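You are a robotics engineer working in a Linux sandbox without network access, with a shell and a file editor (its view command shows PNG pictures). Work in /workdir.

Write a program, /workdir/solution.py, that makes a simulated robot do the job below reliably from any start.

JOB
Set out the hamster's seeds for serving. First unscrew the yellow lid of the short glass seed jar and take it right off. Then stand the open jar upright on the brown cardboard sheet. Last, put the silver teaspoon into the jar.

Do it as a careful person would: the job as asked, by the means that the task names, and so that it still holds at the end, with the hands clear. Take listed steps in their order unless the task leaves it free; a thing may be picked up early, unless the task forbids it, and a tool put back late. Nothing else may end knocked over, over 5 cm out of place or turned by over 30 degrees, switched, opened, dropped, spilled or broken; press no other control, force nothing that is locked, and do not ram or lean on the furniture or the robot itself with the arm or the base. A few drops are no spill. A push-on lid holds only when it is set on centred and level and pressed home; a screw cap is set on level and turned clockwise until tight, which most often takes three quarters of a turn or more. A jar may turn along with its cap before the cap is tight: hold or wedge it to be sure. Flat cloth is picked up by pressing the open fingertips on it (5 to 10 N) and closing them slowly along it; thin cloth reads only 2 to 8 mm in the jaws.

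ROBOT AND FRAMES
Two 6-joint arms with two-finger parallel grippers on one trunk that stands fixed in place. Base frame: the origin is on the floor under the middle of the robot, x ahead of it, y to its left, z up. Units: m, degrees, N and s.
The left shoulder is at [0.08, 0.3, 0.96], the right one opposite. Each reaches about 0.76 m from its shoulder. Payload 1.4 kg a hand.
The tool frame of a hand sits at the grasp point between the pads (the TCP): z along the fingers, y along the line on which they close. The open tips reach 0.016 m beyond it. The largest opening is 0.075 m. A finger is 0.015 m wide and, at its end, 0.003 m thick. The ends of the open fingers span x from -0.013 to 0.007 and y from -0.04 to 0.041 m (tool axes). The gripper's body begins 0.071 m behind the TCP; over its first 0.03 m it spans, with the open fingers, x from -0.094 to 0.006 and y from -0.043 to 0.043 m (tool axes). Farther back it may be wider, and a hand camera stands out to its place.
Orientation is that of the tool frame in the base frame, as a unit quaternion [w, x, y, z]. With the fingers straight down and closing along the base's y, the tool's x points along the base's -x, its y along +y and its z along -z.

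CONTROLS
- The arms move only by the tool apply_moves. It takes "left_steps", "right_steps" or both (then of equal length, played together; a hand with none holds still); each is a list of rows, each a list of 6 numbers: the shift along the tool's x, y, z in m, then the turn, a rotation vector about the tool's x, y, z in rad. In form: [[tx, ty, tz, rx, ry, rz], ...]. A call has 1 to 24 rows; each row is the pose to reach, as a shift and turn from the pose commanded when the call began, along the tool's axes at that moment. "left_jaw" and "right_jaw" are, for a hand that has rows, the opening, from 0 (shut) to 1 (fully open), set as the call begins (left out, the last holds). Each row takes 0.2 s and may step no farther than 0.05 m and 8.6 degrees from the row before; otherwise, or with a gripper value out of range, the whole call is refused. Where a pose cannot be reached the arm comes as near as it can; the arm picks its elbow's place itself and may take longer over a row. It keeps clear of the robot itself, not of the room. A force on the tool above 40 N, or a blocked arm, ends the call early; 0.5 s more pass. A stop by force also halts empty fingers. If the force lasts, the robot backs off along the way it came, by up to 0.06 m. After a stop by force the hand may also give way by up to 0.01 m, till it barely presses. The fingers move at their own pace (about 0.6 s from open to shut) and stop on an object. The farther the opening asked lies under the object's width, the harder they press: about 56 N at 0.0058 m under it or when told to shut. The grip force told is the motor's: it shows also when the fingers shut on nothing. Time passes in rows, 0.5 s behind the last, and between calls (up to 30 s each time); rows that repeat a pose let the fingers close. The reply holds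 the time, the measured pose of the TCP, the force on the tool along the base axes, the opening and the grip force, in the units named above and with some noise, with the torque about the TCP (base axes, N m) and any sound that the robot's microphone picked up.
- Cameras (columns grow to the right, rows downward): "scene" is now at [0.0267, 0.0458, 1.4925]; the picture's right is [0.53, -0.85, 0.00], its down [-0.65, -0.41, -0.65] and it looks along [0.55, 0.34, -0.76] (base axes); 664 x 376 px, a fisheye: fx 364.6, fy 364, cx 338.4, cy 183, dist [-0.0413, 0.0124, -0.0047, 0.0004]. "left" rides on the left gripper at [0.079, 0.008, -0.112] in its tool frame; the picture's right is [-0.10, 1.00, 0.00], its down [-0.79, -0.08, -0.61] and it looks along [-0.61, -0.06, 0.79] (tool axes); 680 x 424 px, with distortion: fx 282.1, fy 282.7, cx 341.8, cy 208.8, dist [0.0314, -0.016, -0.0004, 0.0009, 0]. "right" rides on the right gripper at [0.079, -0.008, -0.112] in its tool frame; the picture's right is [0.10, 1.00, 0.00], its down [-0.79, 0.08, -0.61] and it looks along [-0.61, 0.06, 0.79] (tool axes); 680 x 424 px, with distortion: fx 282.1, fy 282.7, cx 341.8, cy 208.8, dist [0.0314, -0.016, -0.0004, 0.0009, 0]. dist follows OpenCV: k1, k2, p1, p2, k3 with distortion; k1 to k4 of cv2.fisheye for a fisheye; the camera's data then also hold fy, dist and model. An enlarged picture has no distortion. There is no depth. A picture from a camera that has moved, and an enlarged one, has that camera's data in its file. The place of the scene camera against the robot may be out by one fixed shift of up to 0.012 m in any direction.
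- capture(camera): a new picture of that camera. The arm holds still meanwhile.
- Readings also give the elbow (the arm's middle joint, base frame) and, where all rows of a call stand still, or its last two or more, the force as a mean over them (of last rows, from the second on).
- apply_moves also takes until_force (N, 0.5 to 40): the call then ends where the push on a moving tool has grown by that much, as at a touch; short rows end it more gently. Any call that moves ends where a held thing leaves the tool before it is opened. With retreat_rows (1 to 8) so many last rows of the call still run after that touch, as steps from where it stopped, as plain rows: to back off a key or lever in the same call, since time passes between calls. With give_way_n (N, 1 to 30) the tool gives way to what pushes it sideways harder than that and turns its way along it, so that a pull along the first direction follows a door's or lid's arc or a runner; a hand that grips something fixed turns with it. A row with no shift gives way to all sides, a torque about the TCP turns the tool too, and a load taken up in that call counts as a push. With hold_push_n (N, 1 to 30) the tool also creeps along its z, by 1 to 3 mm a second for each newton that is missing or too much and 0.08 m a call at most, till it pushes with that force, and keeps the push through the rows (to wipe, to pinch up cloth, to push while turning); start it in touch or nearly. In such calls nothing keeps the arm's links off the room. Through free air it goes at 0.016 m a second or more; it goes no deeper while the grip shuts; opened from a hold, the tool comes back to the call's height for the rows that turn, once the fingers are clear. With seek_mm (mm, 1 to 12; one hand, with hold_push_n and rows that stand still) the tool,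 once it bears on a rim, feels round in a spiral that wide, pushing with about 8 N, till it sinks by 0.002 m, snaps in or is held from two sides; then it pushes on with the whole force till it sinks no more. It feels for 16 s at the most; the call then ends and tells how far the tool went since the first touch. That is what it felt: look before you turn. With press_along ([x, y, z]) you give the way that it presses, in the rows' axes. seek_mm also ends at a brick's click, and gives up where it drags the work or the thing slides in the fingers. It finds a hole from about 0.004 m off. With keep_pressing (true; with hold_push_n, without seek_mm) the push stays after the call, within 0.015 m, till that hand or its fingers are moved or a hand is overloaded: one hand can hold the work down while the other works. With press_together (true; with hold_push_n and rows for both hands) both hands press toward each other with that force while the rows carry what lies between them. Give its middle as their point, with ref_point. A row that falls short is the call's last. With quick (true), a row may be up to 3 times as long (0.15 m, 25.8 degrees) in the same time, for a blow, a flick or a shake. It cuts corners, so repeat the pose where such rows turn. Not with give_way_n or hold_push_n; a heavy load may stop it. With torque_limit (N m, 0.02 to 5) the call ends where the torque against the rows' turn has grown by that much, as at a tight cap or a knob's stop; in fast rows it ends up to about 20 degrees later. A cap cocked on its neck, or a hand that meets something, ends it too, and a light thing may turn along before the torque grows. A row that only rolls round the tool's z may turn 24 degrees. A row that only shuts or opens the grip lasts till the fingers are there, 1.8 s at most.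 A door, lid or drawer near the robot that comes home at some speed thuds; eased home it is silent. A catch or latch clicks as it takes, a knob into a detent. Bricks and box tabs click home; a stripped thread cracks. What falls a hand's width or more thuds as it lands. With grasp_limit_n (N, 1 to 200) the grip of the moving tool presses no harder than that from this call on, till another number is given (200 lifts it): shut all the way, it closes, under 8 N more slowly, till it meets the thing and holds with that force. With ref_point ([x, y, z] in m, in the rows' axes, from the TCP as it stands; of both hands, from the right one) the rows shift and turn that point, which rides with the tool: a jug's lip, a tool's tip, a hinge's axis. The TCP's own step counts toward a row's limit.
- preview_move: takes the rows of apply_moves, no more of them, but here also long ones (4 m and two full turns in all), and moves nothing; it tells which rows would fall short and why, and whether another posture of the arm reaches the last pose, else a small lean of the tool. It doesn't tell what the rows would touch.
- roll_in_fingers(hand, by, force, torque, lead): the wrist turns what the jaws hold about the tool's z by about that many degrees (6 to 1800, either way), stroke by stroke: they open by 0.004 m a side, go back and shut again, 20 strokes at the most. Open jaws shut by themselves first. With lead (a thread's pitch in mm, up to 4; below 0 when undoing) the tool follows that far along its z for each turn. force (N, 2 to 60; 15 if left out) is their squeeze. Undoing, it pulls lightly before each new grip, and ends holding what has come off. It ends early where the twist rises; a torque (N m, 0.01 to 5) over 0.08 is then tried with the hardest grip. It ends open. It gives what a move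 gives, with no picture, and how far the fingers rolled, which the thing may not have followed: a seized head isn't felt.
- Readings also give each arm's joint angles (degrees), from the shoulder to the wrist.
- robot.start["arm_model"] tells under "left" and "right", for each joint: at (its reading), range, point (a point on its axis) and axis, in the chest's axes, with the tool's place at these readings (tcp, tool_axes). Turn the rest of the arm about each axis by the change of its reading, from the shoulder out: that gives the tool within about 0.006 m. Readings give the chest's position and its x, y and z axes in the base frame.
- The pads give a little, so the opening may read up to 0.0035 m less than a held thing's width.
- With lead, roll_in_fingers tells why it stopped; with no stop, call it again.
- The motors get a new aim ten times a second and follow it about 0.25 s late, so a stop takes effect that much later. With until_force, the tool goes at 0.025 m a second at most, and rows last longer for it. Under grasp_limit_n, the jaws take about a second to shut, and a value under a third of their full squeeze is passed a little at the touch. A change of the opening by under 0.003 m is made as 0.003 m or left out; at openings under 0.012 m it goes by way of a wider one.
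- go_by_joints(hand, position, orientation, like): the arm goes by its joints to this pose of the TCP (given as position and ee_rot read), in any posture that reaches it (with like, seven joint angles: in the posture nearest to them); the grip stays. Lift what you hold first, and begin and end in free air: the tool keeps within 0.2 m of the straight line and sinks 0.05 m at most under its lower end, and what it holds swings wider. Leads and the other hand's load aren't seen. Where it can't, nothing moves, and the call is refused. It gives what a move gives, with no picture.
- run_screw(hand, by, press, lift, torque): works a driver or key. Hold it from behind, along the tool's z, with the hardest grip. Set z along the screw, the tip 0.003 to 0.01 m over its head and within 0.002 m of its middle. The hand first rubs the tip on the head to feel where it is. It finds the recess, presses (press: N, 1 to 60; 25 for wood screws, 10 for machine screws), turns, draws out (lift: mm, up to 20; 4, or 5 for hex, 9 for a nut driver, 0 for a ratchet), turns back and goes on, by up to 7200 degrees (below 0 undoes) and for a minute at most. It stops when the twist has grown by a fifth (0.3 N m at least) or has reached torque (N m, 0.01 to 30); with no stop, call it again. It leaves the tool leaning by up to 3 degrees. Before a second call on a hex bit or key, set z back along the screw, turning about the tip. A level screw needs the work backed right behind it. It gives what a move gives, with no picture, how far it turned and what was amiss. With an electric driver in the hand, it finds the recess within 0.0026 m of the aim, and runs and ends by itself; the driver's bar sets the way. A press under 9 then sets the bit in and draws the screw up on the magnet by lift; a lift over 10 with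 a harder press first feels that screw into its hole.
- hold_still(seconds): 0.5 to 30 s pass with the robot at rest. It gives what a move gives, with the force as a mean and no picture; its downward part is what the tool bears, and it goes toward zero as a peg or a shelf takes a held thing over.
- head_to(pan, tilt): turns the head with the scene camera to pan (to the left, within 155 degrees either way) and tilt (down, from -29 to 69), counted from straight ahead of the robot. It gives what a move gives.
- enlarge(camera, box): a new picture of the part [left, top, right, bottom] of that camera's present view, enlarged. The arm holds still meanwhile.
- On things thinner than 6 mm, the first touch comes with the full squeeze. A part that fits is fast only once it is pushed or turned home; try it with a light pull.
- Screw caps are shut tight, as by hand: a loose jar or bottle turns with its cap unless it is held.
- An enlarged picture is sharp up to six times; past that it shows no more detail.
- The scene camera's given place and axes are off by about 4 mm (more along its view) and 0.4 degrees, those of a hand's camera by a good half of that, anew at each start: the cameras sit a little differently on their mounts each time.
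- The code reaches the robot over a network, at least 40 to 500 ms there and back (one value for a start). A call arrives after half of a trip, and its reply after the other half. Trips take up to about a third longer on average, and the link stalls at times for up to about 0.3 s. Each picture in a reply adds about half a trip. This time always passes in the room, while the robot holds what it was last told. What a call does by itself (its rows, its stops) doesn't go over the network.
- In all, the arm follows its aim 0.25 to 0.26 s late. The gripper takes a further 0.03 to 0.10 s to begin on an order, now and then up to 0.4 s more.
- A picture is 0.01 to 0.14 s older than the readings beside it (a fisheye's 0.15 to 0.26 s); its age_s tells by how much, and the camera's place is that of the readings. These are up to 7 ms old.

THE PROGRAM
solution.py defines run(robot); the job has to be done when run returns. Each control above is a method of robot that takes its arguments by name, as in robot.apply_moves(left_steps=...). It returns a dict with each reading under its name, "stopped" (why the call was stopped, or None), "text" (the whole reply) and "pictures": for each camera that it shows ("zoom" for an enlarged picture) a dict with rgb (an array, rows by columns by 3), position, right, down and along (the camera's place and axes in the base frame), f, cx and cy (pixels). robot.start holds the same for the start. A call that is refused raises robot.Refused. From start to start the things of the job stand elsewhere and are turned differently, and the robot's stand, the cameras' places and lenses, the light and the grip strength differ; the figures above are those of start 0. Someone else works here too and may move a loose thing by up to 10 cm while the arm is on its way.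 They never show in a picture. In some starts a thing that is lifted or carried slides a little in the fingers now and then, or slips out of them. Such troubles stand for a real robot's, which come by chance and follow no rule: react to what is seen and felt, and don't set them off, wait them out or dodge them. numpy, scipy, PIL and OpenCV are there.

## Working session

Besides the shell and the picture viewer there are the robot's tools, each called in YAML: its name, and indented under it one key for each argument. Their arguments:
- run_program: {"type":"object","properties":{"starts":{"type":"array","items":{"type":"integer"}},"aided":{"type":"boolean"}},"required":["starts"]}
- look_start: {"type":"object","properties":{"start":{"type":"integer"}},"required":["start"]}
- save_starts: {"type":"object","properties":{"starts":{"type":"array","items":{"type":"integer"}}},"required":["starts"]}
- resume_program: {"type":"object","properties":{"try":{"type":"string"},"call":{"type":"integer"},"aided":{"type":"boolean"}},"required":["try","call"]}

Start 0 reads:
time_s: 0.0
left_position: [0.3987, 0.2997, 0.8844]
left_ee_rot: [0.003, 0.004, 1.0, 0.004]
left_contact_force: [0.5, 0.3, 0.1]
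left_torque: [0.0, -0.02, -0.02]
left_grip_width: 0.075
left_finger_force: 0.0
left_joint angles: [0.3, 26.8, 0.0, 93.2, 59.6, 90.5, -0.2]
left_elbow: [0.199, 0.299, 1.1959]
right_position: [0.3971, -0.2997, 0.8842]
right_ee_rot: [0.0, -0.004, 1.0, -0.003]
right_contact_force: [-0.8, 0.2, -0.2]
right_torque: [-0.01, 0.04, -0.02]
right_grip_width: 0.075
right_finger_force: 0.0
right_joint angles: [0.2, 26.8, 0.0, 93.3, 59.9, 90.3, -0.3]
right_elbow: [0.1989, -0.299, 1.1959]
chest position: [0.0001, 0.0001, 0.9599]
chest axes: [[1.0, 0.0, 0.0], [0.0, 1.0, 0.0], [0.0, 0.0, 1.0]]
head pan, tilt: [32.2, 49.7]
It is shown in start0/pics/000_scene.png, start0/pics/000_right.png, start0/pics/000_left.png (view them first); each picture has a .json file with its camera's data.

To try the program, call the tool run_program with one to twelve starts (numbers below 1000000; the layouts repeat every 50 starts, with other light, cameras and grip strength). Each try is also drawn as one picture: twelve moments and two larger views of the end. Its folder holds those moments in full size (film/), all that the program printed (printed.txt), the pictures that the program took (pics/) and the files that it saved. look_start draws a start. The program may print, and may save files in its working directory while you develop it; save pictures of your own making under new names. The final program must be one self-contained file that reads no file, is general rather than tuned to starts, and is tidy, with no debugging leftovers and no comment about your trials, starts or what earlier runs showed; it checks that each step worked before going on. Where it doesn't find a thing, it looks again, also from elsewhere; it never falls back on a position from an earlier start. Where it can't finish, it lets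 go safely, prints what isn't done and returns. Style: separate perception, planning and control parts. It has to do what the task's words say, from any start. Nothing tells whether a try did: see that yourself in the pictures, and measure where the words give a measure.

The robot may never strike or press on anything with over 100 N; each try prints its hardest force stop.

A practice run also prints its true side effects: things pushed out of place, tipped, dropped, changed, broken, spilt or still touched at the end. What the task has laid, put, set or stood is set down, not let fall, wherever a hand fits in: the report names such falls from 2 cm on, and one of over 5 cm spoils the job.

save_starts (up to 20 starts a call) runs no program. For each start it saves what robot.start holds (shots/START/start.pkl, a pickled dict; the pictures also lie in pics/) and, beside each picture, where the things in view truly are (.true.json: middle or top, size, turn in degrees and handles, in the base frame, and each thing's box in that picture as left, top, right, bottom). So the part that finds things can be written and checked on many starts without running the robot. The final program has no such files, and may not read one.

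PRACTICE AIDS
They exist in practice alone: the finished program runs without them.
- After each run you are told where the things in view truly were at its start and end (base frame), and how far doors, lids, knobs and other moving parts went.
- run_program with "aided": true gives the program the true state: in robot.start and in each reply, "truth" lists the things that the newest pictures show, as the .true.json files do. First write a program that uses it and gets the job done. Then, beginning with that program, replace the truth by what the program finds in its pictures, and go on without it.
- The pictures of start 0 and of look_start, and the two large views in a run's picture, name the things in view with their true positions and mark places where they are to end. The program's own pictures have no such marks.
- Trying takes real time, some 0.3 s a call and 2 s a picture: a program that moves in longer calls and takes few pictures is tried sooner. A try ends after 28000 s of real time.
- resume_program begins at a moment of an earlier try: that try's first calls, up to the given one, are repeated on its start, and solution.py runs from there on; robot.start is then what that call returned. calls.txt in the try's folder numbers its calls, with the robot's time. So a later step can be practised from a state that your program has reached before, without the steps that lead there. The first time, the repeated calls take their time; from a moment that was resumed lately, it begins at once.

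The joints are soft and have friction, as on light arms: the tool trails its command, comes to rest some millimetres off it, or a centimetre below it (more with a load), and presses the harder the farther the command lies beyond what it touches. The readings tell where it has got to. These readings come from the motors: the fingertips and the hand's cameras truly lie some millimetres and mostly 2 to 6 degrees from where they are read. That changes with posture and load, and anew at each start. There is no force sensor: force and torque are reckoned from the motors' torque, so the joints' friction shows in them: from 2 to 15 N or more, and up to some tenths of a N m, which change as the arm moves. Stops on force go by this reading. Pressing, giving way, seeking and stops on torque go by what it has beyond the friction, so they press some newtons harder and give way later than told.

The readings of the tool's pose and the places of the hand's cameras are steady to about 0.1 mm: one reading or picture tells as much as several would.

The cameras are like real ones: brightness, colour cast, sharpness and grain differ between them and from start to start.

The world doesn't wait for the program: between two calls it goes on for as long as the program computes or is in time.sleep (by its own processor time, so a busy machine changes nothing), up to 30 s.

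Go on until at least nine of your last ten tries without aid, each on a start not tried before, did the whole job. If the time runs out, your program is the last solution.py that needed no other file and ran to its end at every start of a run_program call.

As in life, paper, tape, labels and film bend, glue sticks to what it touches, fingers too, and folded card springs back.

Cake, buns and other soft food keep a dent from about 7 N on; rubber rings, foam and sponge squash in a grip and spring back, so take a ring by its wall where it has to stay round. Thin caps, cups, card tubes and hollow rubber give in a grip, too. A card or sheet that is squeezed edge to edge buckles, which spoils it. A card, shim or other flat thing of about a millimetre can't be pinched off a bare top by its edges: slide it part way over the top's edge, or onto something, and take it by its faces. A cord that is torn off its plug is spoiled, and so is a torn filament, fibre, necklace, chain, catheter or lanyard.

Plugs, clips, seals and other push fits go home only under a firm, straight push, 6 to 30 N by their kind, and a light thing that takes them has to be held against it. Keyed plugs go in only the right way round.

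```bash
cd /workdir; ls -laR . | head -50; cat start0/pics/*.json; nproc; python3 -c "import cv2, scipy, numpy; print(cv2.__version__, scipy.__version__, numpy.__version__)"; pip list 2>/dev/null
```

```text
.:
total 16
drwxr-xr-x  4 agent agent 4096 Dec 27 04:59 .
drwxr-xr-x 22 root  root  4096 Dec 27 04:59 ..
drwxr-xr-x  2 agent agent 4096 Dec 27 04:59 pics
drwxr-xr-x  3 agent agent 4096 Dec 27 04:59 start0

./pics:
total 8
drwxr-xr-x 2 agent agent 4096 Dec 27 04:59 .
drwxr-xr-x 4 agent agent 4096 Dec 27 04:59 ..

./start0:
total 12
drwxr-xr-x 3 agent agent 4096 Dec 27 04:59 .
drwxr-xr-x 4 agent agent 4096 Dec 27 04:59 ..
drwxr-xr-x 2 agent agent 4096 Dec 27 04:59 pics

./start0/pics:
total 1108
drwxr-xr-x 2 agent agent   4096 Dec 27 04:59 .
drwxr-xr-x 3 agent agent   4096 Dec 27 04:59 ..
-rw-r--r-- 1 agent agent    277 Jan  1  1970 000_left.json
-rw-r--r-- 1 agent agent 329453 Jan  1  1970 000_left.png
-rw-r--r-- 1 agent agent    276 Jan  1  1970 000_right.json
-rw-r--r-- 1 agent agent 370196 Jan  1  1970 000_right.png
-rw-r--r-- 1 agent agent    275 Jan  1  1970 000_scene.json
-rw-r--r-- 1 agent agent 408157 Jan  1  1970 000_scene.png
{"position": [0.3191, 0.3073, 0.9963], "right": [0.1061, 0.9943, 0.0085], "down": [0.7815, -0.0887, 0.6175], "along": [0.6148, -0.0589, -0.7865], "f": 282.1, "cx": 341.8, "cy": 208.8, "fy": 282.7, "dist": [0.0314, -0.016, -0.0004, 0.0009, 0], "model": "radial", "age_s": 0.037}{"position": [0.3171, -0.3072, 0.9958], "right": [-0.107, 0.9943, -0.0062], "down": [0.7861, 0.0883, 0.6119], "along": [0.6089, 0.0607, -0.7909], "f": 282.1, "cx": 341.8, "cy": 208.8, "fy": 282.7, "dist": [0.0314, -0.016, -0.0004, 0.0009, 0], "model": "radial", "age_s": 0.02}{"position": [0.0267, 0.0458, 1.4925], "right": [0.5329, -0.8462, 0.0], "down": [-0.6454,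 -0.4064, -0.6468], "along": [0.5473, 0.3446, -0.7627], "f": 364.6, "cx": 338.4, "cy": 183.0, "fy": 364.0, "dist": [-0.0413, 0.0124, -0.0047, 0.0004], "model": "fisheye", "age_s": 0.189}2
4.12.0 1.16.1 2.3.5
```

View /workdir/start0/pics/000_scene.png

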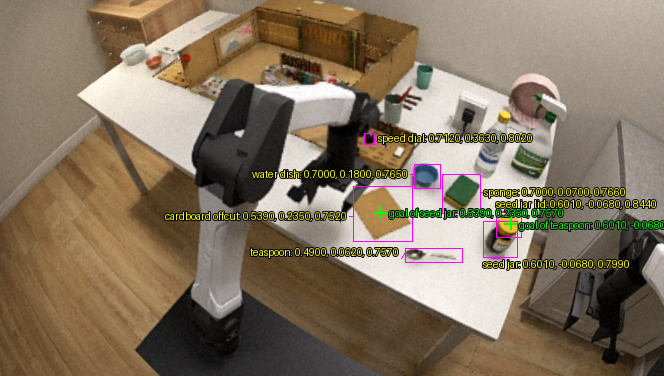

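View /workdir/start0/pics/000_right.png

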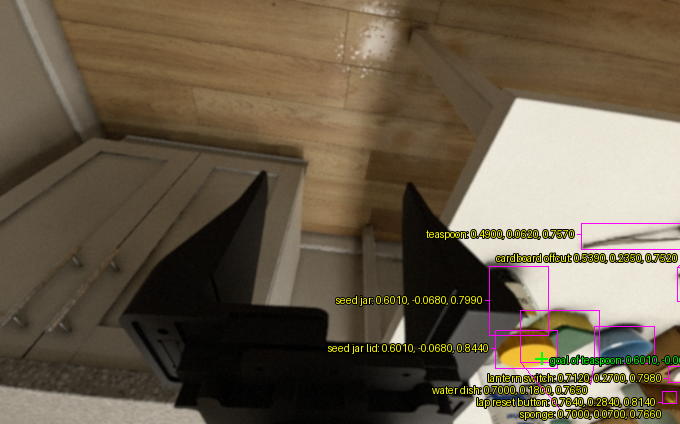

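View /workdir/start0/pics/000_left.png

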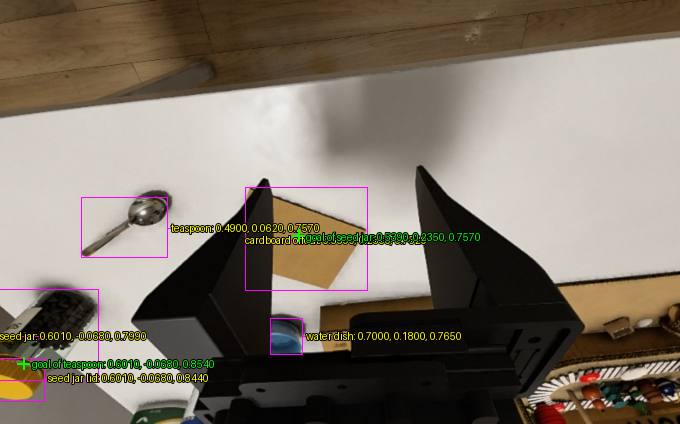

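save_starts:
  starts: [0,1,2,3,4,5,6,7,8,9,10,11,12,13,14,15,16,17,18,19]

```text
shots/0: start.pkl, pics/000_scene.true.json, pics/000_right.true.json, pics/000_left.true.json
shots/1: start.pkl, pics/000_scene.true.json, pics/000_right.true.json, pics/000_left.true.json
shots/2: start.pkl, pics/000_scene.true.json, pics/000_right.true.json, pics/000_left.true.json
shots/3: start.pkl, pics/000_scene.true.json, pics/000_right.true.json, pics/000_left.true.json
shots/4: start.pkl, pics/000_scene.true.json, pics/000_right.true.json, pics/000_left.true.json
shots/5: start.pkl, pics/000_scene.true.json, pics/000_right.true.json, pics/000_left.true.json
shots/6: start.pkl, pics/000_scene.true.json, pics/000_right.true.json, pics/000_left.true.json
shots/7: start.pkl, pics/000_scene.true.json, pics/000_right.true.json, pics/000_left.true.json
shots/8: start.pkl, pics/000_scene.true.json, pics/000_right.true.json, pics/000_left.true.json
shots/9: start.pkl, pics/000_scene.true.json, pics/000_right.true.json, pics/000_left.true.json
shots/10: start.pkl, pics/000_scene.true.json, pics/000_right.true.json, pics/000_left.true.json
shots/11: start.pkl, pics/000_scene.true.json, pics/000_right.true.json, pics/000_left.true.json
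shots/12: start.pkl, pics/000_scene.true.json, pics/000_right.true.json, pics/000_left.true.json
shots/13: start.pkl, pics/000_scene.true.json, pics/000_right.true.json, pics/000_left.true.json
shots/14: start.pkl, pics/000_scene.true.json, pics/000_right.true.json, pics/000_left.true.json
shots/15: start.pkl, pics/000_scene.true.json, pics/000_right.true.json, pics/000_left.true.json
shots/16: start.pkl, pics/000_scene.true.json, pics/000_right.true.json, pics/000_left.true.json
shots/17: start.pkl, pics/000_scene.true.json, pics/000_right.true.json, pics/000_left.true.json
shots/18: start.pkl, pics/000_scene.true.json, pics/000_right.true.json, pics/000_left.true.json
shots/19: start.pkl, pics/000_scene.true.json, pics/000_right.true.json, pics/000_left.true.json
```

```bash
cd /workdir; ls -R shots/0; cat shots/0/pics/000_scene.true.json; echo; cat shots/1/pics/000_scene.true.json; echo; python3 -c "
import pickle
d=pickle.load(open('shots/0/start.pkl','rb'))
for k,v in d.items():
    if k=='pictures':
        for c,p in v.items():
            print(c,{a:(b if a!='rgb' else b.shape) for a,b in p.items()})
    else: print(k,repr(v))
"
```

```text
shots/0:
pics
start.pkl

shots/0/pics:
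000_left.json
000_left.png
000_left.true.json
000_right.json
000_right.png
000_right.true.json
000_scene.json
000_scene.png
000_scene.true.json
{"time_s": 0.0, "things": [{"name": "seed jar", "centre": [0.601, -0.068, 0.799], "size": [0.066, 0.066, 0.098], "yaw": -46.0, "tilt": 0, "foot_top_z": [0.75, 0.848], "box": [483, 221, 517, 257]}, {"name": "cardboard offcut", "centre": [0.539, 0.235, 0.752], "size": [0.132, 0.106, 0.004], "yaw": 58.0, "tilt": 0, "foot_top_z": [0.75, 0.754], "box": [353, 186, 412, 241]}, {"name": "teaspoon", "centre": [0.49, 0.062, 0.757], "size": [0.14, 0.029, 0.014], "yaw": 117.0, "tilt": 0, "foot_top_z": [0.75, 0.764], "handles": [[0.499, 0.045, 0.757]], "box": [405, 248, 462, 262]}, {"name": "seed jar lid", "centre": [0.601, -0.068, 0.844], "size": [0.056, 0.056, 0.015], "yaw": -46.0, "tilt": 0, "foot_top_z": [0.836, 0.851], "box": [496, 212, 521, 237]}, {"name": "lantern switch", "centre": [0.712, 0.27, 0.798], "moves": "turns", "axis": [0.0, 1.0, 0.0], "pivot": [0.712, 0.27, 0.796], "now": -11.0, "shut_open": [-11.0, 11.0]}, {"name": "speed dial", "centre": [0.712, 0.363, 0.802], "handles": [[0.712, 0.363, 0.805]], "moves": "turns", "axis": [0.0, 0.0, -1.0], "pivot": [0.712, 0.363, 0.792], "now": 0.0, "shut_open": [-120.0, 120.0], "box": [364, 133, 374, 144]}, {"name": "water dish", "centre": [0.7, 0.18, 0.765], "size": [0.072, 0.07, 0.029], "yaw": -90.0, "tilt": 0, "foot_top_z": [0.75, 0.779], "box": [414, 164, 440, 188]}, {"name": "lap reset button", "centre": [0.764, 0.284, 0.814], "handles": [[0.761, 0.284, 0.814]], "moves": "slides", "axis": [1.0, 0.0, 0.0], "now": -0.0, "shut_open": [0.0, 0.002]}, {"name": "sponge", "centre": [0.7, 0.07, 0.766], "corners": [[0.749, 0.092, 0.753], [0.661, 0.107, 0.753], [0.651, 0.048, 0.767], [0.739, 0.033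, 0.779]], "top_z": 0.782, "box": [442, 174, 480, 213]}]}
{"time_s": 0.0, "things": [{"name": "seed jar", "centre": [0.437, -0.096, 0.799], "size": [0.066, 0.066, 0.098], "yaw": 16.0, "tilt": 0, "foot_top_z": [0.75, 0.848], "box": [293, 194, 324, 228]}, {"name": "cardboard offcut", "centre": [0.481, 0.274, 0.752], "size": [0.132, 0.106, 0.004], "yaw": -9.0, "tilt": 0, "foot_top_z": [0.75, 0.754], "box": [138, 215, 184, 273]}, {"name": "teaspoon", "centre": [0.538, -0.015, 0.757], "size": [0.14, 0.029, 0.014], "yaw": -172.0, "tilt": 0, "foot_top_z": [0.75, 0.764], "handles": [[0.557, -0.012, 0.757]], "box": [257, 170, 279, 212]}, {"name": "seed jar lid", "centre": [0.437, -0.096, 0.844], "size": [0.056, 0.056, 0.015], "yaw": 16.0, "tilt": 0, "foot_top_z": [0.836, 0.851], "box": [293, 181, 321, 207]}, {"name": "lantern switch", "centre": [0.712, 0.27, 0.798], "moves": "turns", "axis": [0.0, 1.0, 0.0], "pivot": [0.712, 0.27, 0.796], "now": -11.0, "shut_open": [-11.0, 11.0], "box": [149, 154, 156, 166]}, {"name": "speed dial", "centre": [0.712, 0.363, 0.802], "handles": [[0.712, 0.363, 0.805]], "moves": "turns", "axis": [0.0, 0.0, -1.0], "pivot": [0.712, 0.363, 0.792], "now": 0.0, "shut_open": [-120.0, 120.0], "box": [117, 162, 128, 175]}, {"name": "belt switch", "centre": [0.712, 0.418, 0.798], "moves": "turns", "axis": [0.0, 1.0, 0.0], "pivot": [0.712, 0.418, 0.796], "now": -11.0, "shut_open": [-11.0, 11.0], "box": [104, 169, 110, 180]}, {"name": "water dish", "centre": [0.7, 0.18, 0.765], "size": [0.072, 0.07, 0.029], "yaw": -90.0, "tilt": 0, "foot_top_z": [0.75, 0.779], "box": [172, 146, 198, 173]}, {"name": "lap reset button", "centre": [0.764, 0.284, 0.814], "handles": [[0.761, 0.284, 0.814]], "moves": "slides", "axis": [1.0, 0.0, 0.0], "now": -0.0, "shut_open": [0.0,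 0.002]}, {"name": "sponge", "centre": [0.7, 0.07, 0.766], "corners": [[0.749, 0.092, 0.753], [0.661, 0.107, 0.753], [0.651, 0.048, 0.767], [0.739, 0.033, 0.779]], "top_z": 0.782, "box": [210, 131, 236, 168]}]}
stopped None
text 'time_s: 0.0\nleft_position: [0.3987, 0.2997, 0.8844]\nleft_ee_rot: [0.003, 0.004, 1.0, 0.004]\nleft_contact_force: [0.5, 0.3, 0.1]\nleft_torque: [0.0, -0.02, -0.02]\nleft_grip_width: 0.075\nleft_finger_force: 0.0\nleft_joint angles: [0.3, 26.8, 0.0, 93.2, 59.6, 90.5, -0.2]\nleft_elbow: [0.199, 0.299, 1.1959]\nright_position: [0.3971, -0.2997, 0.8842]\nright_ee_rot: [0.0, -0.004, 1.0, -0.003]\nright_contact_force: [-0.8, 0.2, -0.2]\nright_torque: [-0.01, 0.04, -0.02]\nright_grip_width: 0.075\nright_finger_force: 0.0\nright_joint angles: [0.2, 26.8, 0.0, 93.3, 59.9, 90.3, -0.3]\nright_elbow: [0.1989, -0.299, 1.1959]\nchest position: [0.0001, 0.0001, 0.9599]\nchest axes: [[1.0, 0.0, 0.0], [0.0, 1.0, 0.0], [0.0, 0.0, 1.0]]\nhead pan, tilt: [32.2, 49.7]'
time_s 0.0
left_position [0.3987, 0.2997, 0.8844]
left_ee_rot [0.003, 0.004, 1.0, 0.004]
left_contact_force [0.5, 0.3, 0.1]
left_torque [0.0, -0.02, -0.02]
left_grip_width 0.075
left_finger_force 0.0
left_joint angles [0.3, 26.8, 0.0, 93.2, 59.6, 90.5, -0.2]
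left_elbow [0.199, 0.299, 1.1959]
right_position [0.3971, -0.2997, 0.8842]
right_ee_rot [0.0, -0.004, 1.0, -0.003]
right_contact_force [-0.8, 0.2, -0.2]
right_torque [-0.01, 0.04, -0.02]
right_grip_width 0.075
right_finger_force 0.0
right_joint angles [0.2, 26.8, 0.0, 93.3, 59.9, 90.3, -0.3]
right_elbow [0.1989, -0.299, 1.1959]
chest position [0.0001, 0.0001, 0.9599]
chest axes [[1.0, 0.0, 0.0], [0.0, 1.0, 0.0], [0.0, 0.0, 1.0]]
head pan, tilt [32.2, 49.7]
scene {'position': array([0.0267, 0.0458, 1.4925]), 'right': array([ 0.5329, -0.8462,  0.    ]), 'down': array([-0.6454, -0.4064, -0.6468]), 'along': array([ 0.5473,  0.3446, -0.7627]), 'f': 364.6, 'cx': 338.4, 'cy': 183.0, 'fy': 364.0, 'dist': array([-0.0413,  0.0124, -0.0047,  0.0004]), 'model': 'fisheye', 'age_s': 0.189, 'rgb': (376, 664, 3)}
right {'position': array([ 0.3171, -0.3072,  0.9958]), 'right': array([-0.107 ,  0.9943, -0.0062]), 'down': array([0.7861, 0.0883, 0.6119]), 'along': array([ 0.6089,  0.0607, -0.7909]), 'f': 282.1, 'cx': 341.8, 'cy': 208.8, 'fy': 282.7, 'dist': array([ 0.0314, -0.016 , -0.0004,  0.0009,  0.    ]), 'model': 'radial', 'age_s': 0.02, 'rgb': (424, 680, 3)}
left {'position': array([0.3191, 0.3073, 0.9963]), 'right': array([0.1061, 0.9943, 0.0085]), 'down': array([ 0.7815, -0.0887,  0.6175]), 'along': array([ 0.6148, -0.0589, -0.7865]), 'f': 282.1, 'cx': 341.8, 'cy': 208.8, 'fy': 282.7, 'dist': array([ 0.0314, -0.016 , -0.0004,  0.0009,  0.    ]), 'model': 'radial', 'age_s': 0.037, 'rgb': (424, 680, 3)}
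arm_model {'left': {'at': [0.29, 26.8, 0.0, 93.2, 59.61, 90.45, -0.23], 'range': [[-148.0, 173.0], [-88.0, 118.0], [0.0, 0.0], [2.0, 175.0], [-88.0, 88.0], [2.0, 178.0], [-118.0, 118.0]], 'point': [[0.06, 0.3, -0.0409], [0.08, 0.2999, 0.0], [0.08, 0.2999, 0.0], [0.199, 0.2993, 0.2356], [0.4412, 0.2981, 0.1651], [0.4812, 0.2979, 0.0914], [0.442, 0.2984, 0.0558]], 'axis': [[0.0, 0.0, -1.0], [0.005, 1.0, 0.0], [0.0, 0.0, 0.0], [0.005, 1.0, 0.0], [0.005, 1.0, 0.0], [1.0, -0.005, 0.0069], [-0.0069, -0.0078, 0.9999]], 'slides': [False, False, False, False, False, False, False], 'tcp': [0.3989, 0.2998, -0.0755], 'tool_axes': [[-0.9999, 0.009, -0.0069], [0.009, 0.9999, 0.0079], [0.0069, 0.0078, -0.9999]]}, 'right': {'at': [0.24, 26.83, 0.0, 93.27, 59.92, 90.34, -0.29], 'range': [[-148.0, 173.0], [-88.0, 118.0], [0.0, 0.0], [2.0, 175.0], [-88.0, 88.0], [2.0, 178.0], [-118.0, 118.0]], 'point': [[0.06, -0.3, -0.0409], [0.08, -0.2999, 0.0], [0.08, -0.2999, 0.0], [0.1992, -0.2994, 0.2356], [0.4412, -0.2984, 0.1646], [0.4807, -0.2982, 0.0906], [0.4412, -0.2986, 0.0553]], 'axis': [[0.0, 0.0, 1.0], [-0.0042, 1.0, 0.0], [0.0, 0.0, 0.0], [-0.0042, 1.0, 0.0], [-0.0042, 1.0, 0.0], [-1.0, -0.0042, 0.0003], [-0.0003, -0.0059, -1.0]], 'slides': [False, False, False, False, False, False, False], 'tcp': [0.3971, -0.2998, -0.0757], 'tool_axes': [[-1.0, -0.0092, 0.0004], [-0.0092, 0.9999, -0.0059], [-0.0003, -0.0059, -1.0]]}}
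```

save_starts:
  starts: [20,21,22,23,24,25,26,27,28,29]

```text
shots/20: start.pkl, pics/000_scene.true.json, pics/000_right.true.json, pics/000_left.true.json
shots/21: start.pkl, pics/000_scene.true.json, pics/000_right.true.json, pics/000_left.true.json
shots/22: start.pkl, pics/000_scene.true.json, pics/000_right.true.json, pics/000_left.true.json
shots/23: start.pkl, pics/000_scene.true.json, pics/000_right.true.json, pics/000_left.true.json
shots/24: start.pkl, pics/000_scene.true.json, pics/000_right.true.json, pics/000_left.true.json
shots/25: start.pkl, pics/000_scene.true.json, pics/000_right.true.json, pics/000_left.true.json
shots/26: start.pkl, pics/000_scene.true.json, pics/000_right.true.json, pics/000_left.true.json
shots/27: start.pkl, pics/000_scene.true.json, pics/000_right.true.json, pics/000_left.true.json
shots/28: start.pkl, pics/000_scene.true.json, pics/000_right.true.json, pics/000_left.true.json
shots/29: start.pkl, pics/000_scene.true.json, pics/000_right.true.json, pics/000_left.true.json
```

```bash
cd /workdir; cat > tab.py <<'E'
import pickle, json, glob, numpy as np
from PIL import Image
ss=sorted(int(p.split('/')[1]) for p in glob.glob('shots/*/start.pkl'))
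for s in ss:
    d=pickle.load(open(f'shots/{s}/start.pkl','rb'))
    T={}
    for c in ['scene','left','right']:
        for t in json.load(open(f'shots/{s}/pics/000_{c}.true.json'))['things']:
            T.setdefault(t['name'],t)
    f=lambda n:(f"{T[n]['centre']} {T[n].get('yaw')}" if n in T else None)
    print(s,'jar',f('seed jar'),'card',f('cardboard offcut'),'spoon',f('teaspoon'),'dish',f('water dish'),d['head pan, tilt'], d['left_position'],d['right_position'])
    print('     ',[T[n]['size'] for n in ['seed jar','cardboard offcut','teaspoon','seed jar lid'] if n in T], [n for n in T if n not in ['seed jar','cardboard offcut','teaspoon','seed jar lid','water dish','sponge','lantern switch','speed dial','belt switch','lap reset button']])
for k in range(0,len(ss),9):
    W=Image.new('RGB',(664*3,376*3))
    for i,s in enumerate(ss[k:k+9]):
        d=pickle.load(open(f'shots/{s}/start.pkl','rb'))
        W.paste(Image.fromarray(d['pictures']['scene']['rgb']),(664*(i%3),376*(i//3)))
    W.save(f'/tmp/m{k//9}.png')
E
python3 tab.py
```

```text
0 jar [0.601, -0.068, 0.799] -46.0 card [0.539, 0.235, 0.752] 58.0 spoon [0.49, 0.062, 0.757] 117.0 dish [0.7, 0.18, 0.765] -90.0 [32.2, 49.7] [0.3987, 0.2997, 0.8844] [0.3971, -0.2997, 0.8842]
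      [[0.066, 0.066, 0.098], [0.132, 0.106, 0.004], [0.14, 0.029, 0.014], [0.056, 0.056, 0.015]] []
1 jar [0.437, -0.096, 0.799] 16.0 card [0.481, 0.274, 0.752] -9.0 spoon [0.538, -0.015, 0.757] -172.0 dish [0.7, 0.18, 0.765] -90.0 [-18.9, 55.5] [0.3977, 0.3018, 0.8855] [0.3978, -0.2999, 0.8844]
      [[0.066, 0.066, 0.098], [0.132, 0.106, 0.004], [0.14, 0.029, 0.014], [0.056, 0.056, 0.015]] []
2 jar [0.618, -0.142, 0.799] -81.0 card [0.566, 0.234, 0.752] -45.0 spoon [0.478, -0.008, 0.757] 113.0 dish [0.75, 0.13, 0.765] -90.0 [-2.0, 56.3] [0.3966, 0.3027, 0.8861] [0.3976, -0.3028, 0.8849]
      [[0.066, 0.066, 0.098], [0.132, 0.106, 0.004], [0.14, 0.029, 0.014], [0.056, 0.056, 0.015]] ['direction lever']
3 jar [0.588, -0.108, 0.799] 161.0 card [0.487, 0.227, 0.752] 118.0 spoon [0.475, 0.063, 0.757] -135.0 dish [0.7, 0.13, 0.765] -90.0 [0.2, 68.8] [0.3933, 0.3015, 0.8913] [0.3981, -0.3023, 0.8844]
      [[0.066, 0.066, 0.098], [0.132, 0.106, 0.004], [0.14, 0.029, 0.014], [0.056, 0.056, 0.015]] ['direction lever']
4 jar [0.492, -0.077, 0.799] 94.0 card [0.504, 0.111, 0.752] 126.0 spoon [0.642, -0.047, 0.757] -156.0 dish [0.75, 0.18, 0.765] -90.0 [28.3, 45.0] [0.3958, 0.3016, 0.8882] [0.3969, -0.3, 0.8862]
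      [[0.066, 0.066, 0.098], [0.132, 0.106, 0.004], [0.14, 0.029, 0.014], [0.056, 0.056, 0.015]] ['direction lever']
5 jar [0.473, -0.101, 0.799] -133.0 card [0.536, 0.173, 0.752] 19.0 spoon [0.542, 0.026, 0.757] 8.0 dish [0.7, 0.18, 0.765] -90.0 [-16.6, 51.9] [0.3964, 0.2972, 0.8867] [0.3954, -0.2993, 0.8851]
      [[0.066, 0.066, 0.098], [0.132, 0.106, 0.004], [0.14, 0.029, 0.014], [0.056, 0.056, 0.015]] ['direction lever']
6 jar [0.62, -0.109, 0.799] 13.0 card [0.508, 0.114, 0.752] 104.0 spoon [0.5, -0.054, 0.757] -59.0 dish [0.75, 0.13, 0.765] -90.0 [22.4, 41.1] [0.3969, 0.2999, 0.8846] [0.3943, -0.2995, 0.8843]
      [[0.066, 0.066, 0.098], [0.132, 0.106, 0.004], [0.14, 0.029, 0.014], [0.056, 0.056, 0.015]] ['direction lever']
7 jar [0.398, -0.063, 0.799] 118.0 card [0.497, 0.162, 0.752] 16.0 spoon [0.485, -0.071, 0.757] -102.0 dish [0.65, 0.13, 0.765] -90.0 [-23.6, 59.8] [0.3977, 0.3028, 0.885] [0.3973, -0.3004, 0.8843]
      [[0.066, 0.066, 0.098], [0.132, 0.106, 0.004], [0.14, 0.029, 0.014], [0.056, 0.056, 0.015]] ['direction lever', 'dusting brush', 'brush pot', 'red mini plate']
8 jar [0.655, -0.148, 0.799] -116.0 card [0.56, 0.091, 0.752] -141.0 spoon [0.519, -0.08, 0.757] -45.0 dish [0.75, 0.13, 0.765] -90.0 [3.1, 61.5] [0.3939, 0.3029, 0.8917] [0.3985, -0.3027, 0.8845]
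      [[0.066, 0.066, 0.098], [0.132, 0.106, 0.004], [0.14, 0.029, 0.014], [0.056, 0.056, 0.015]] ['direction lever']
9 jar [0.524, -0.132, 0.799] 173.0 card [0.467, 0.171, 0.752] 64.0 spoon [0.483, 0.02, 0.757] -137.0 dish [0.7, 0.13, 0.765] -90.0 [-5.2, 52.3] [0.3979, 0.2998, 0.8854] [0.3968, -0.3029, 0.8845]
      [[0.066, 0.066, 0.098], [0.132, 0.106, 0.004], [0.14, 0.029, 0.014], [0.056, 0.056, 0.015]] ['direction lever']
10 jar [0.617, -0.085, 0.799] -78.0 card [0.455, 0.163, 0.752] 20.0 spoon [0.408, -0.047, 0.757] -99.0 dish [0.7, 0.13, 0.765] -90.0 [33.3, 51.7] [0.3991, 0.3, 0.8861] [0.3981, -0.2995, 0.8845]
      [[0.066, 0.066, 0.098], [0.132, 0.106, 0.004], [0.14, 0.029, 0.014], [0.056, 0.056, 0.015]] []
11 jar [0.487, -0.029, 0.799] -83.0 card [0.432, 0.252, 0.752] -5.0 spoon [0.476, 0.056, 0.757] 16.0 dish [0.7, 0.18, 0.765] -90.0 [17.7, 68.8] [0.3954, 0.3002, 0.8884] [0.3946, -0.2996, 0.8843]
      [[0.066, 0.066, 0.098], [0.132, 0.106, 0.004], [0.14, 0.029, 0.014], [0.056, 0.056, 0.015]] ['direction lever']
12 jar [0.574, -0.046, 0.799] -92.0 card [0.482, 0.267, 0.752] 82.0 spoon [0.495, 0.092, 0.757] -169.0 dish [0.7, 0.18, 0.765] -90.0 [33.1, 49.7] [0.3969, 0.2987, 0.8854] [0.3974, -0.2994, 0.8844]
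      [[0.066, 0.066, 0.098], [0.132, 0.106, 0.004], [0.14, 0.029, 0.014], [0.056, 0.056, 0.015]] []
13 jar [0.493, -0.2, 0.799] 130.0 card [0.54, 0.168, 0.752] -160.0 spoon [0.406, 0.018, 0.757] -113.0 dish [0.7, 0.08, 0.765] -90.0 [23.7, 37.4] [0.3968, 0.2974, 0.8858] [0.3936, -0.3027, 0.8846]
      [[0.066, 0.066, 0.098], [0.132, 0.106, 0.004], [0.14, 0.029, 0.014], [0.056, 0.056, 0.015]] ['direction lever']
14 jar [0.537, -0.095, 0.799] -6.0 card [0.459, 0.119, 0.752] -30.0 spoon [0.431, -0.132, 0.757] 63.0 dish [0.65, 0.13, 0.765] -90.0 [-31.0, 57.0] [0.3973, 0.2976, 0.8857] [0.3997, -0.2995, 0.8847]
      [[0.066, 0.066, 0.098], [0.132, 0.106, 0.004], [0.14, 0.029, 0.014], [0.056, 0.056, 0.015]] ['direction lever', 'dusting brush', 'brush pot']
15 jar [0.599, -0.177, 0.799] 97.0 card [0.434, 0.099, 0.752] 146.0 spoon [0.474, -0.098, 0.757] -154.0 dish [0.7, 0.08, 0.765] -90.0 [-14.8, 37.7] [0.3973, 0.3005, 0.8859] [0.398, -0.3022, 0.885]
      [[0.066, 0.066, 0.098], [0.132, 0.106, 0.004], [0.14, 0.029, 0.014], [0.056, 0.056, 0.015]] ['direction lever']
16 jar [0.551, -0.1, 0.799] -124.0 card [0.491, 0.156, 0.752] -7.0 spoon [0.471, -0.012, 0.757] -6.0 dish [0.65, 0.18, 0.765] -90.0 [18.8, 50.4] [0.3977, 0.2968, 0.8852] [0.397, -0.3028, 0.8845]
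      [[0.066, 0.066, 0.098], [0.132, 0.106, 0.004], [0.14, 0.029, 0.014], [0.056, 0.056, 0.015]] ['dusting brush']
17 jar [0.521, -0.203, 0.799] -161.0 card [0.498, 0.196, 0.752] -39.0 spoon [0.377, 0.02, 0.757] 104.0 dish [0.65, 0.08, 0.765] -90.0 [12.1, 39.2] [0.3931, 0.2997, 0.8919] [0.3974, -0.3026, 0.8846]
      [[0.066, 0.066, 0.098], [0.132, 0.106, 0.004], [0.14, 0.029, 0.014], [0.056, 0.056, 0.015]] ['direction lever', 'cardboard mini crate', 'dusting brush']
18 jar [0.586, -0.041, 0.799] -92.0 card [0.472, 0.167, 0.752] -172.0 spoon [0.474, -0.147, 0.757] 67.0 dish [0.7, 0.13, 0.765] -90.0 [27.9, 51.4] [0.3966, 0.3032, 0.8856] [0.3976, -0.3028, 0.8847]
      [[0.066, 0.066, 0.098], [0.132, 0.106, 0.004], [0.14, 0.029, 0.014], [0.056, 0.056, 0.015]] ['direction lever']
19 jar [0.541, -0.115, 0.799] 128.0 card [0.569, 0.222, 0.752] -56.0 spoon [0.437, 0.055, 0.757] -95.0 dish [0.7, 0.13, 0.765] -90.0 [26.2, 36.3] [0.3934, 0.3011, 0.8904] [0.398, -0.3025, 0.8846]
      [[0.066, 0.066, 0.098], [0.132, 0.106, 0.004], [0.14, 0.029, 0.014], [0.056, 0.056, 0.015]] ['direction lever']
20 jar [0.531, -0.108, 0.799] 13.0 card [0.619, 0.277, 0.752] 46.0 spoon [0.671, -0.064, 0.757] -115.0 dish [0.75, 0.18, 0.765] -90.0 [6.0, 66.0] [0.3983, 0.2972, 0.8858] [0.3939, -0.2997, 0.8843]
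      [[0.066, 0.066, 0.098], [0.132, 0.106, 0.004], [0.14, 0.029, 0.014], [0.056, 0.056, 0.015]] ['direction lever']
21 jar [0.601, -0.131, 0.799] -111.0 card [0.553, 0.196, 0.752] 98.0 spoon [0.545, 0.064, 0.757] -15.0 dish [0.7, 0.13, 0.765] -90.0 [30.3, 68.8] [0.3971, 0.2999, 0.8853] [0.3977, -0.3031, 0.8846]
      [[0.066, 0.066, 0.098], [0.132, 0.106, 0.004], [0.14, 0.029, 0.014], [0.056, 0.056, 0.015]] []
22 jar [0.416, -0.164, 0.799] -22.0 card [0.48, 0.15, 0.752] 49.0 spoon [0.441, 0.02, 0.757] 24.0 dish [0.65, 0.08, 0.765] -90.0 [14.2, 46.5] [0.3965, 0.2992, 0.8859] [0.3974, -0.3028, 0.8845]
      [[0.066, 0.066, 0.098], [0.132, 0.106, 0.004], [0.14, 0.029, 0.014], [0.056, 0.056, 0.015]] ['direction lever', 'cardboard mini crate', 'dusting brush', 'brush pot']
23 jar [0.467, -0.137, 0.799] 81.0 card [0.524, 0.154, 0.752] 166.0 spoon [0.428, -0.019, 0.757] -178.0 dish [0.7, 0.13, 0.765] -90.0 [2.8, 68.8] [0.3973, 0.3032, 0.8861] [0.3943, -0.2994, 0.8847]
      [[0.066, 0.066, 0.098], [0.132, 0.106, 0.004], [0.14, 0.029, 0.014], [0.056, 0.056, 0.015]] []
24 jar [0.485, -0.148, 0.799] 94.0 card [0.52, 0.17, 0.752] 110.0 spoon [0.601, 0.01, 0.757] 5.0 dish [0.75, 0.13, 0.765] -90.0 [23.8, 56.8] [0.3983, 0.301, 0.8859] [0.3986, -0.303, 0.8848]
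      [[0.066, 0.066, 0.098], [0.132, 0.106, 0.004], [0.14, 0.029, 0.014], [0.056, 0.056, 0.015]] ['direction lever']
25 jar [0.42, -0.079, 0.799] -150.0 card [0.563, 0.264, 0.752] -107.0 spoon [0.561, 0.029, 0.757] 83.0 dish [0.7, 0.18, 0.765] -90.0 [20.4, 68.0] [0.3964, 0.2994, 0.8885] [0.3965, -0.3029, 0.8847]
      [[0.066, 0.066, 0.098], [0.132, 0.106, 0.004], [0.14, 0.029, 0.014], [0.056, 0.056, 0.015]] []
26 jar [0.644, -0.083, 0.799] 47.0 card [0.542, 0.144, 0.752] 7.0 spoon [0.482, 0.007, 0.757] -100.0 dish [0.75, 0.13, 0.765] -90.0 [31.0, 66.7] [0.3936, 0.2971, 0.8901] [0.3981, -0.2997, 0.8847]
      [[0.066, 0.066, 0.098], [0.132, 0.106, 0.004], [0.14, 0.029, 0.014], [0.056, 0.056, 0.015]] ['direction lever']
27 jar [0.529, -0.156, 0.799] -55.0 card [0.5, 0.105, 0.752] 18.0 spoon [0.396, -0.164, 0.757] 68.0 dish [0.65, 0.08, 0.765] -90.0 [-3.6, 68.8] [0.3934, 0.3026, 0.8902] [0.397, -0.2994, 0.8844]
      [[0.066, 0.066, 0.098], [0.132, 0.106, 0.004], [0.14, 0.029, 0.014], [0.056, 0.056, 0.015]] ['direction lever', 'cardboard mini crate', 'dusting brush']
28 jar [0.429, -0.106, 0.799] 104.0 card [0.462, 0.215, 0.752] 4.0 spoon [0.409, 0.061, 0.757] -124.0 dish [0.7, 0.18, 0.765] -90.0 [33.7, 68.8] [0.3977, 0.2996, 0.8855] [0.3969, -0.3023, 0.8845]
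      [[0.066, 0.066, 0.098], [0.132, 0.106, 0.004], [0.14, 0.029, 0.014], [0.056, 0.056, 0.015]] []
29 jar [0.435, -0.143, 0.799] 69.0 card [0.389, 0.207, 0.752] -171.0 spoon [0.372, 0.082, 0.757] 135.0 dish [0.65, 0.13, 0.765] -90.0 [-9.4, 59.0] [0.3983, 0.3011, 0.8853] [0.3972, -0.2994, 0.8845]
      [[0.066, 0.066, 0.098], [0.132, 0.106, 0.004], [0.14, 0.029, 0.014], [0.056, 0.056, 0.015]] ['direction lever', 'dusting brush', 'brush pot', 'red mini plate']
```

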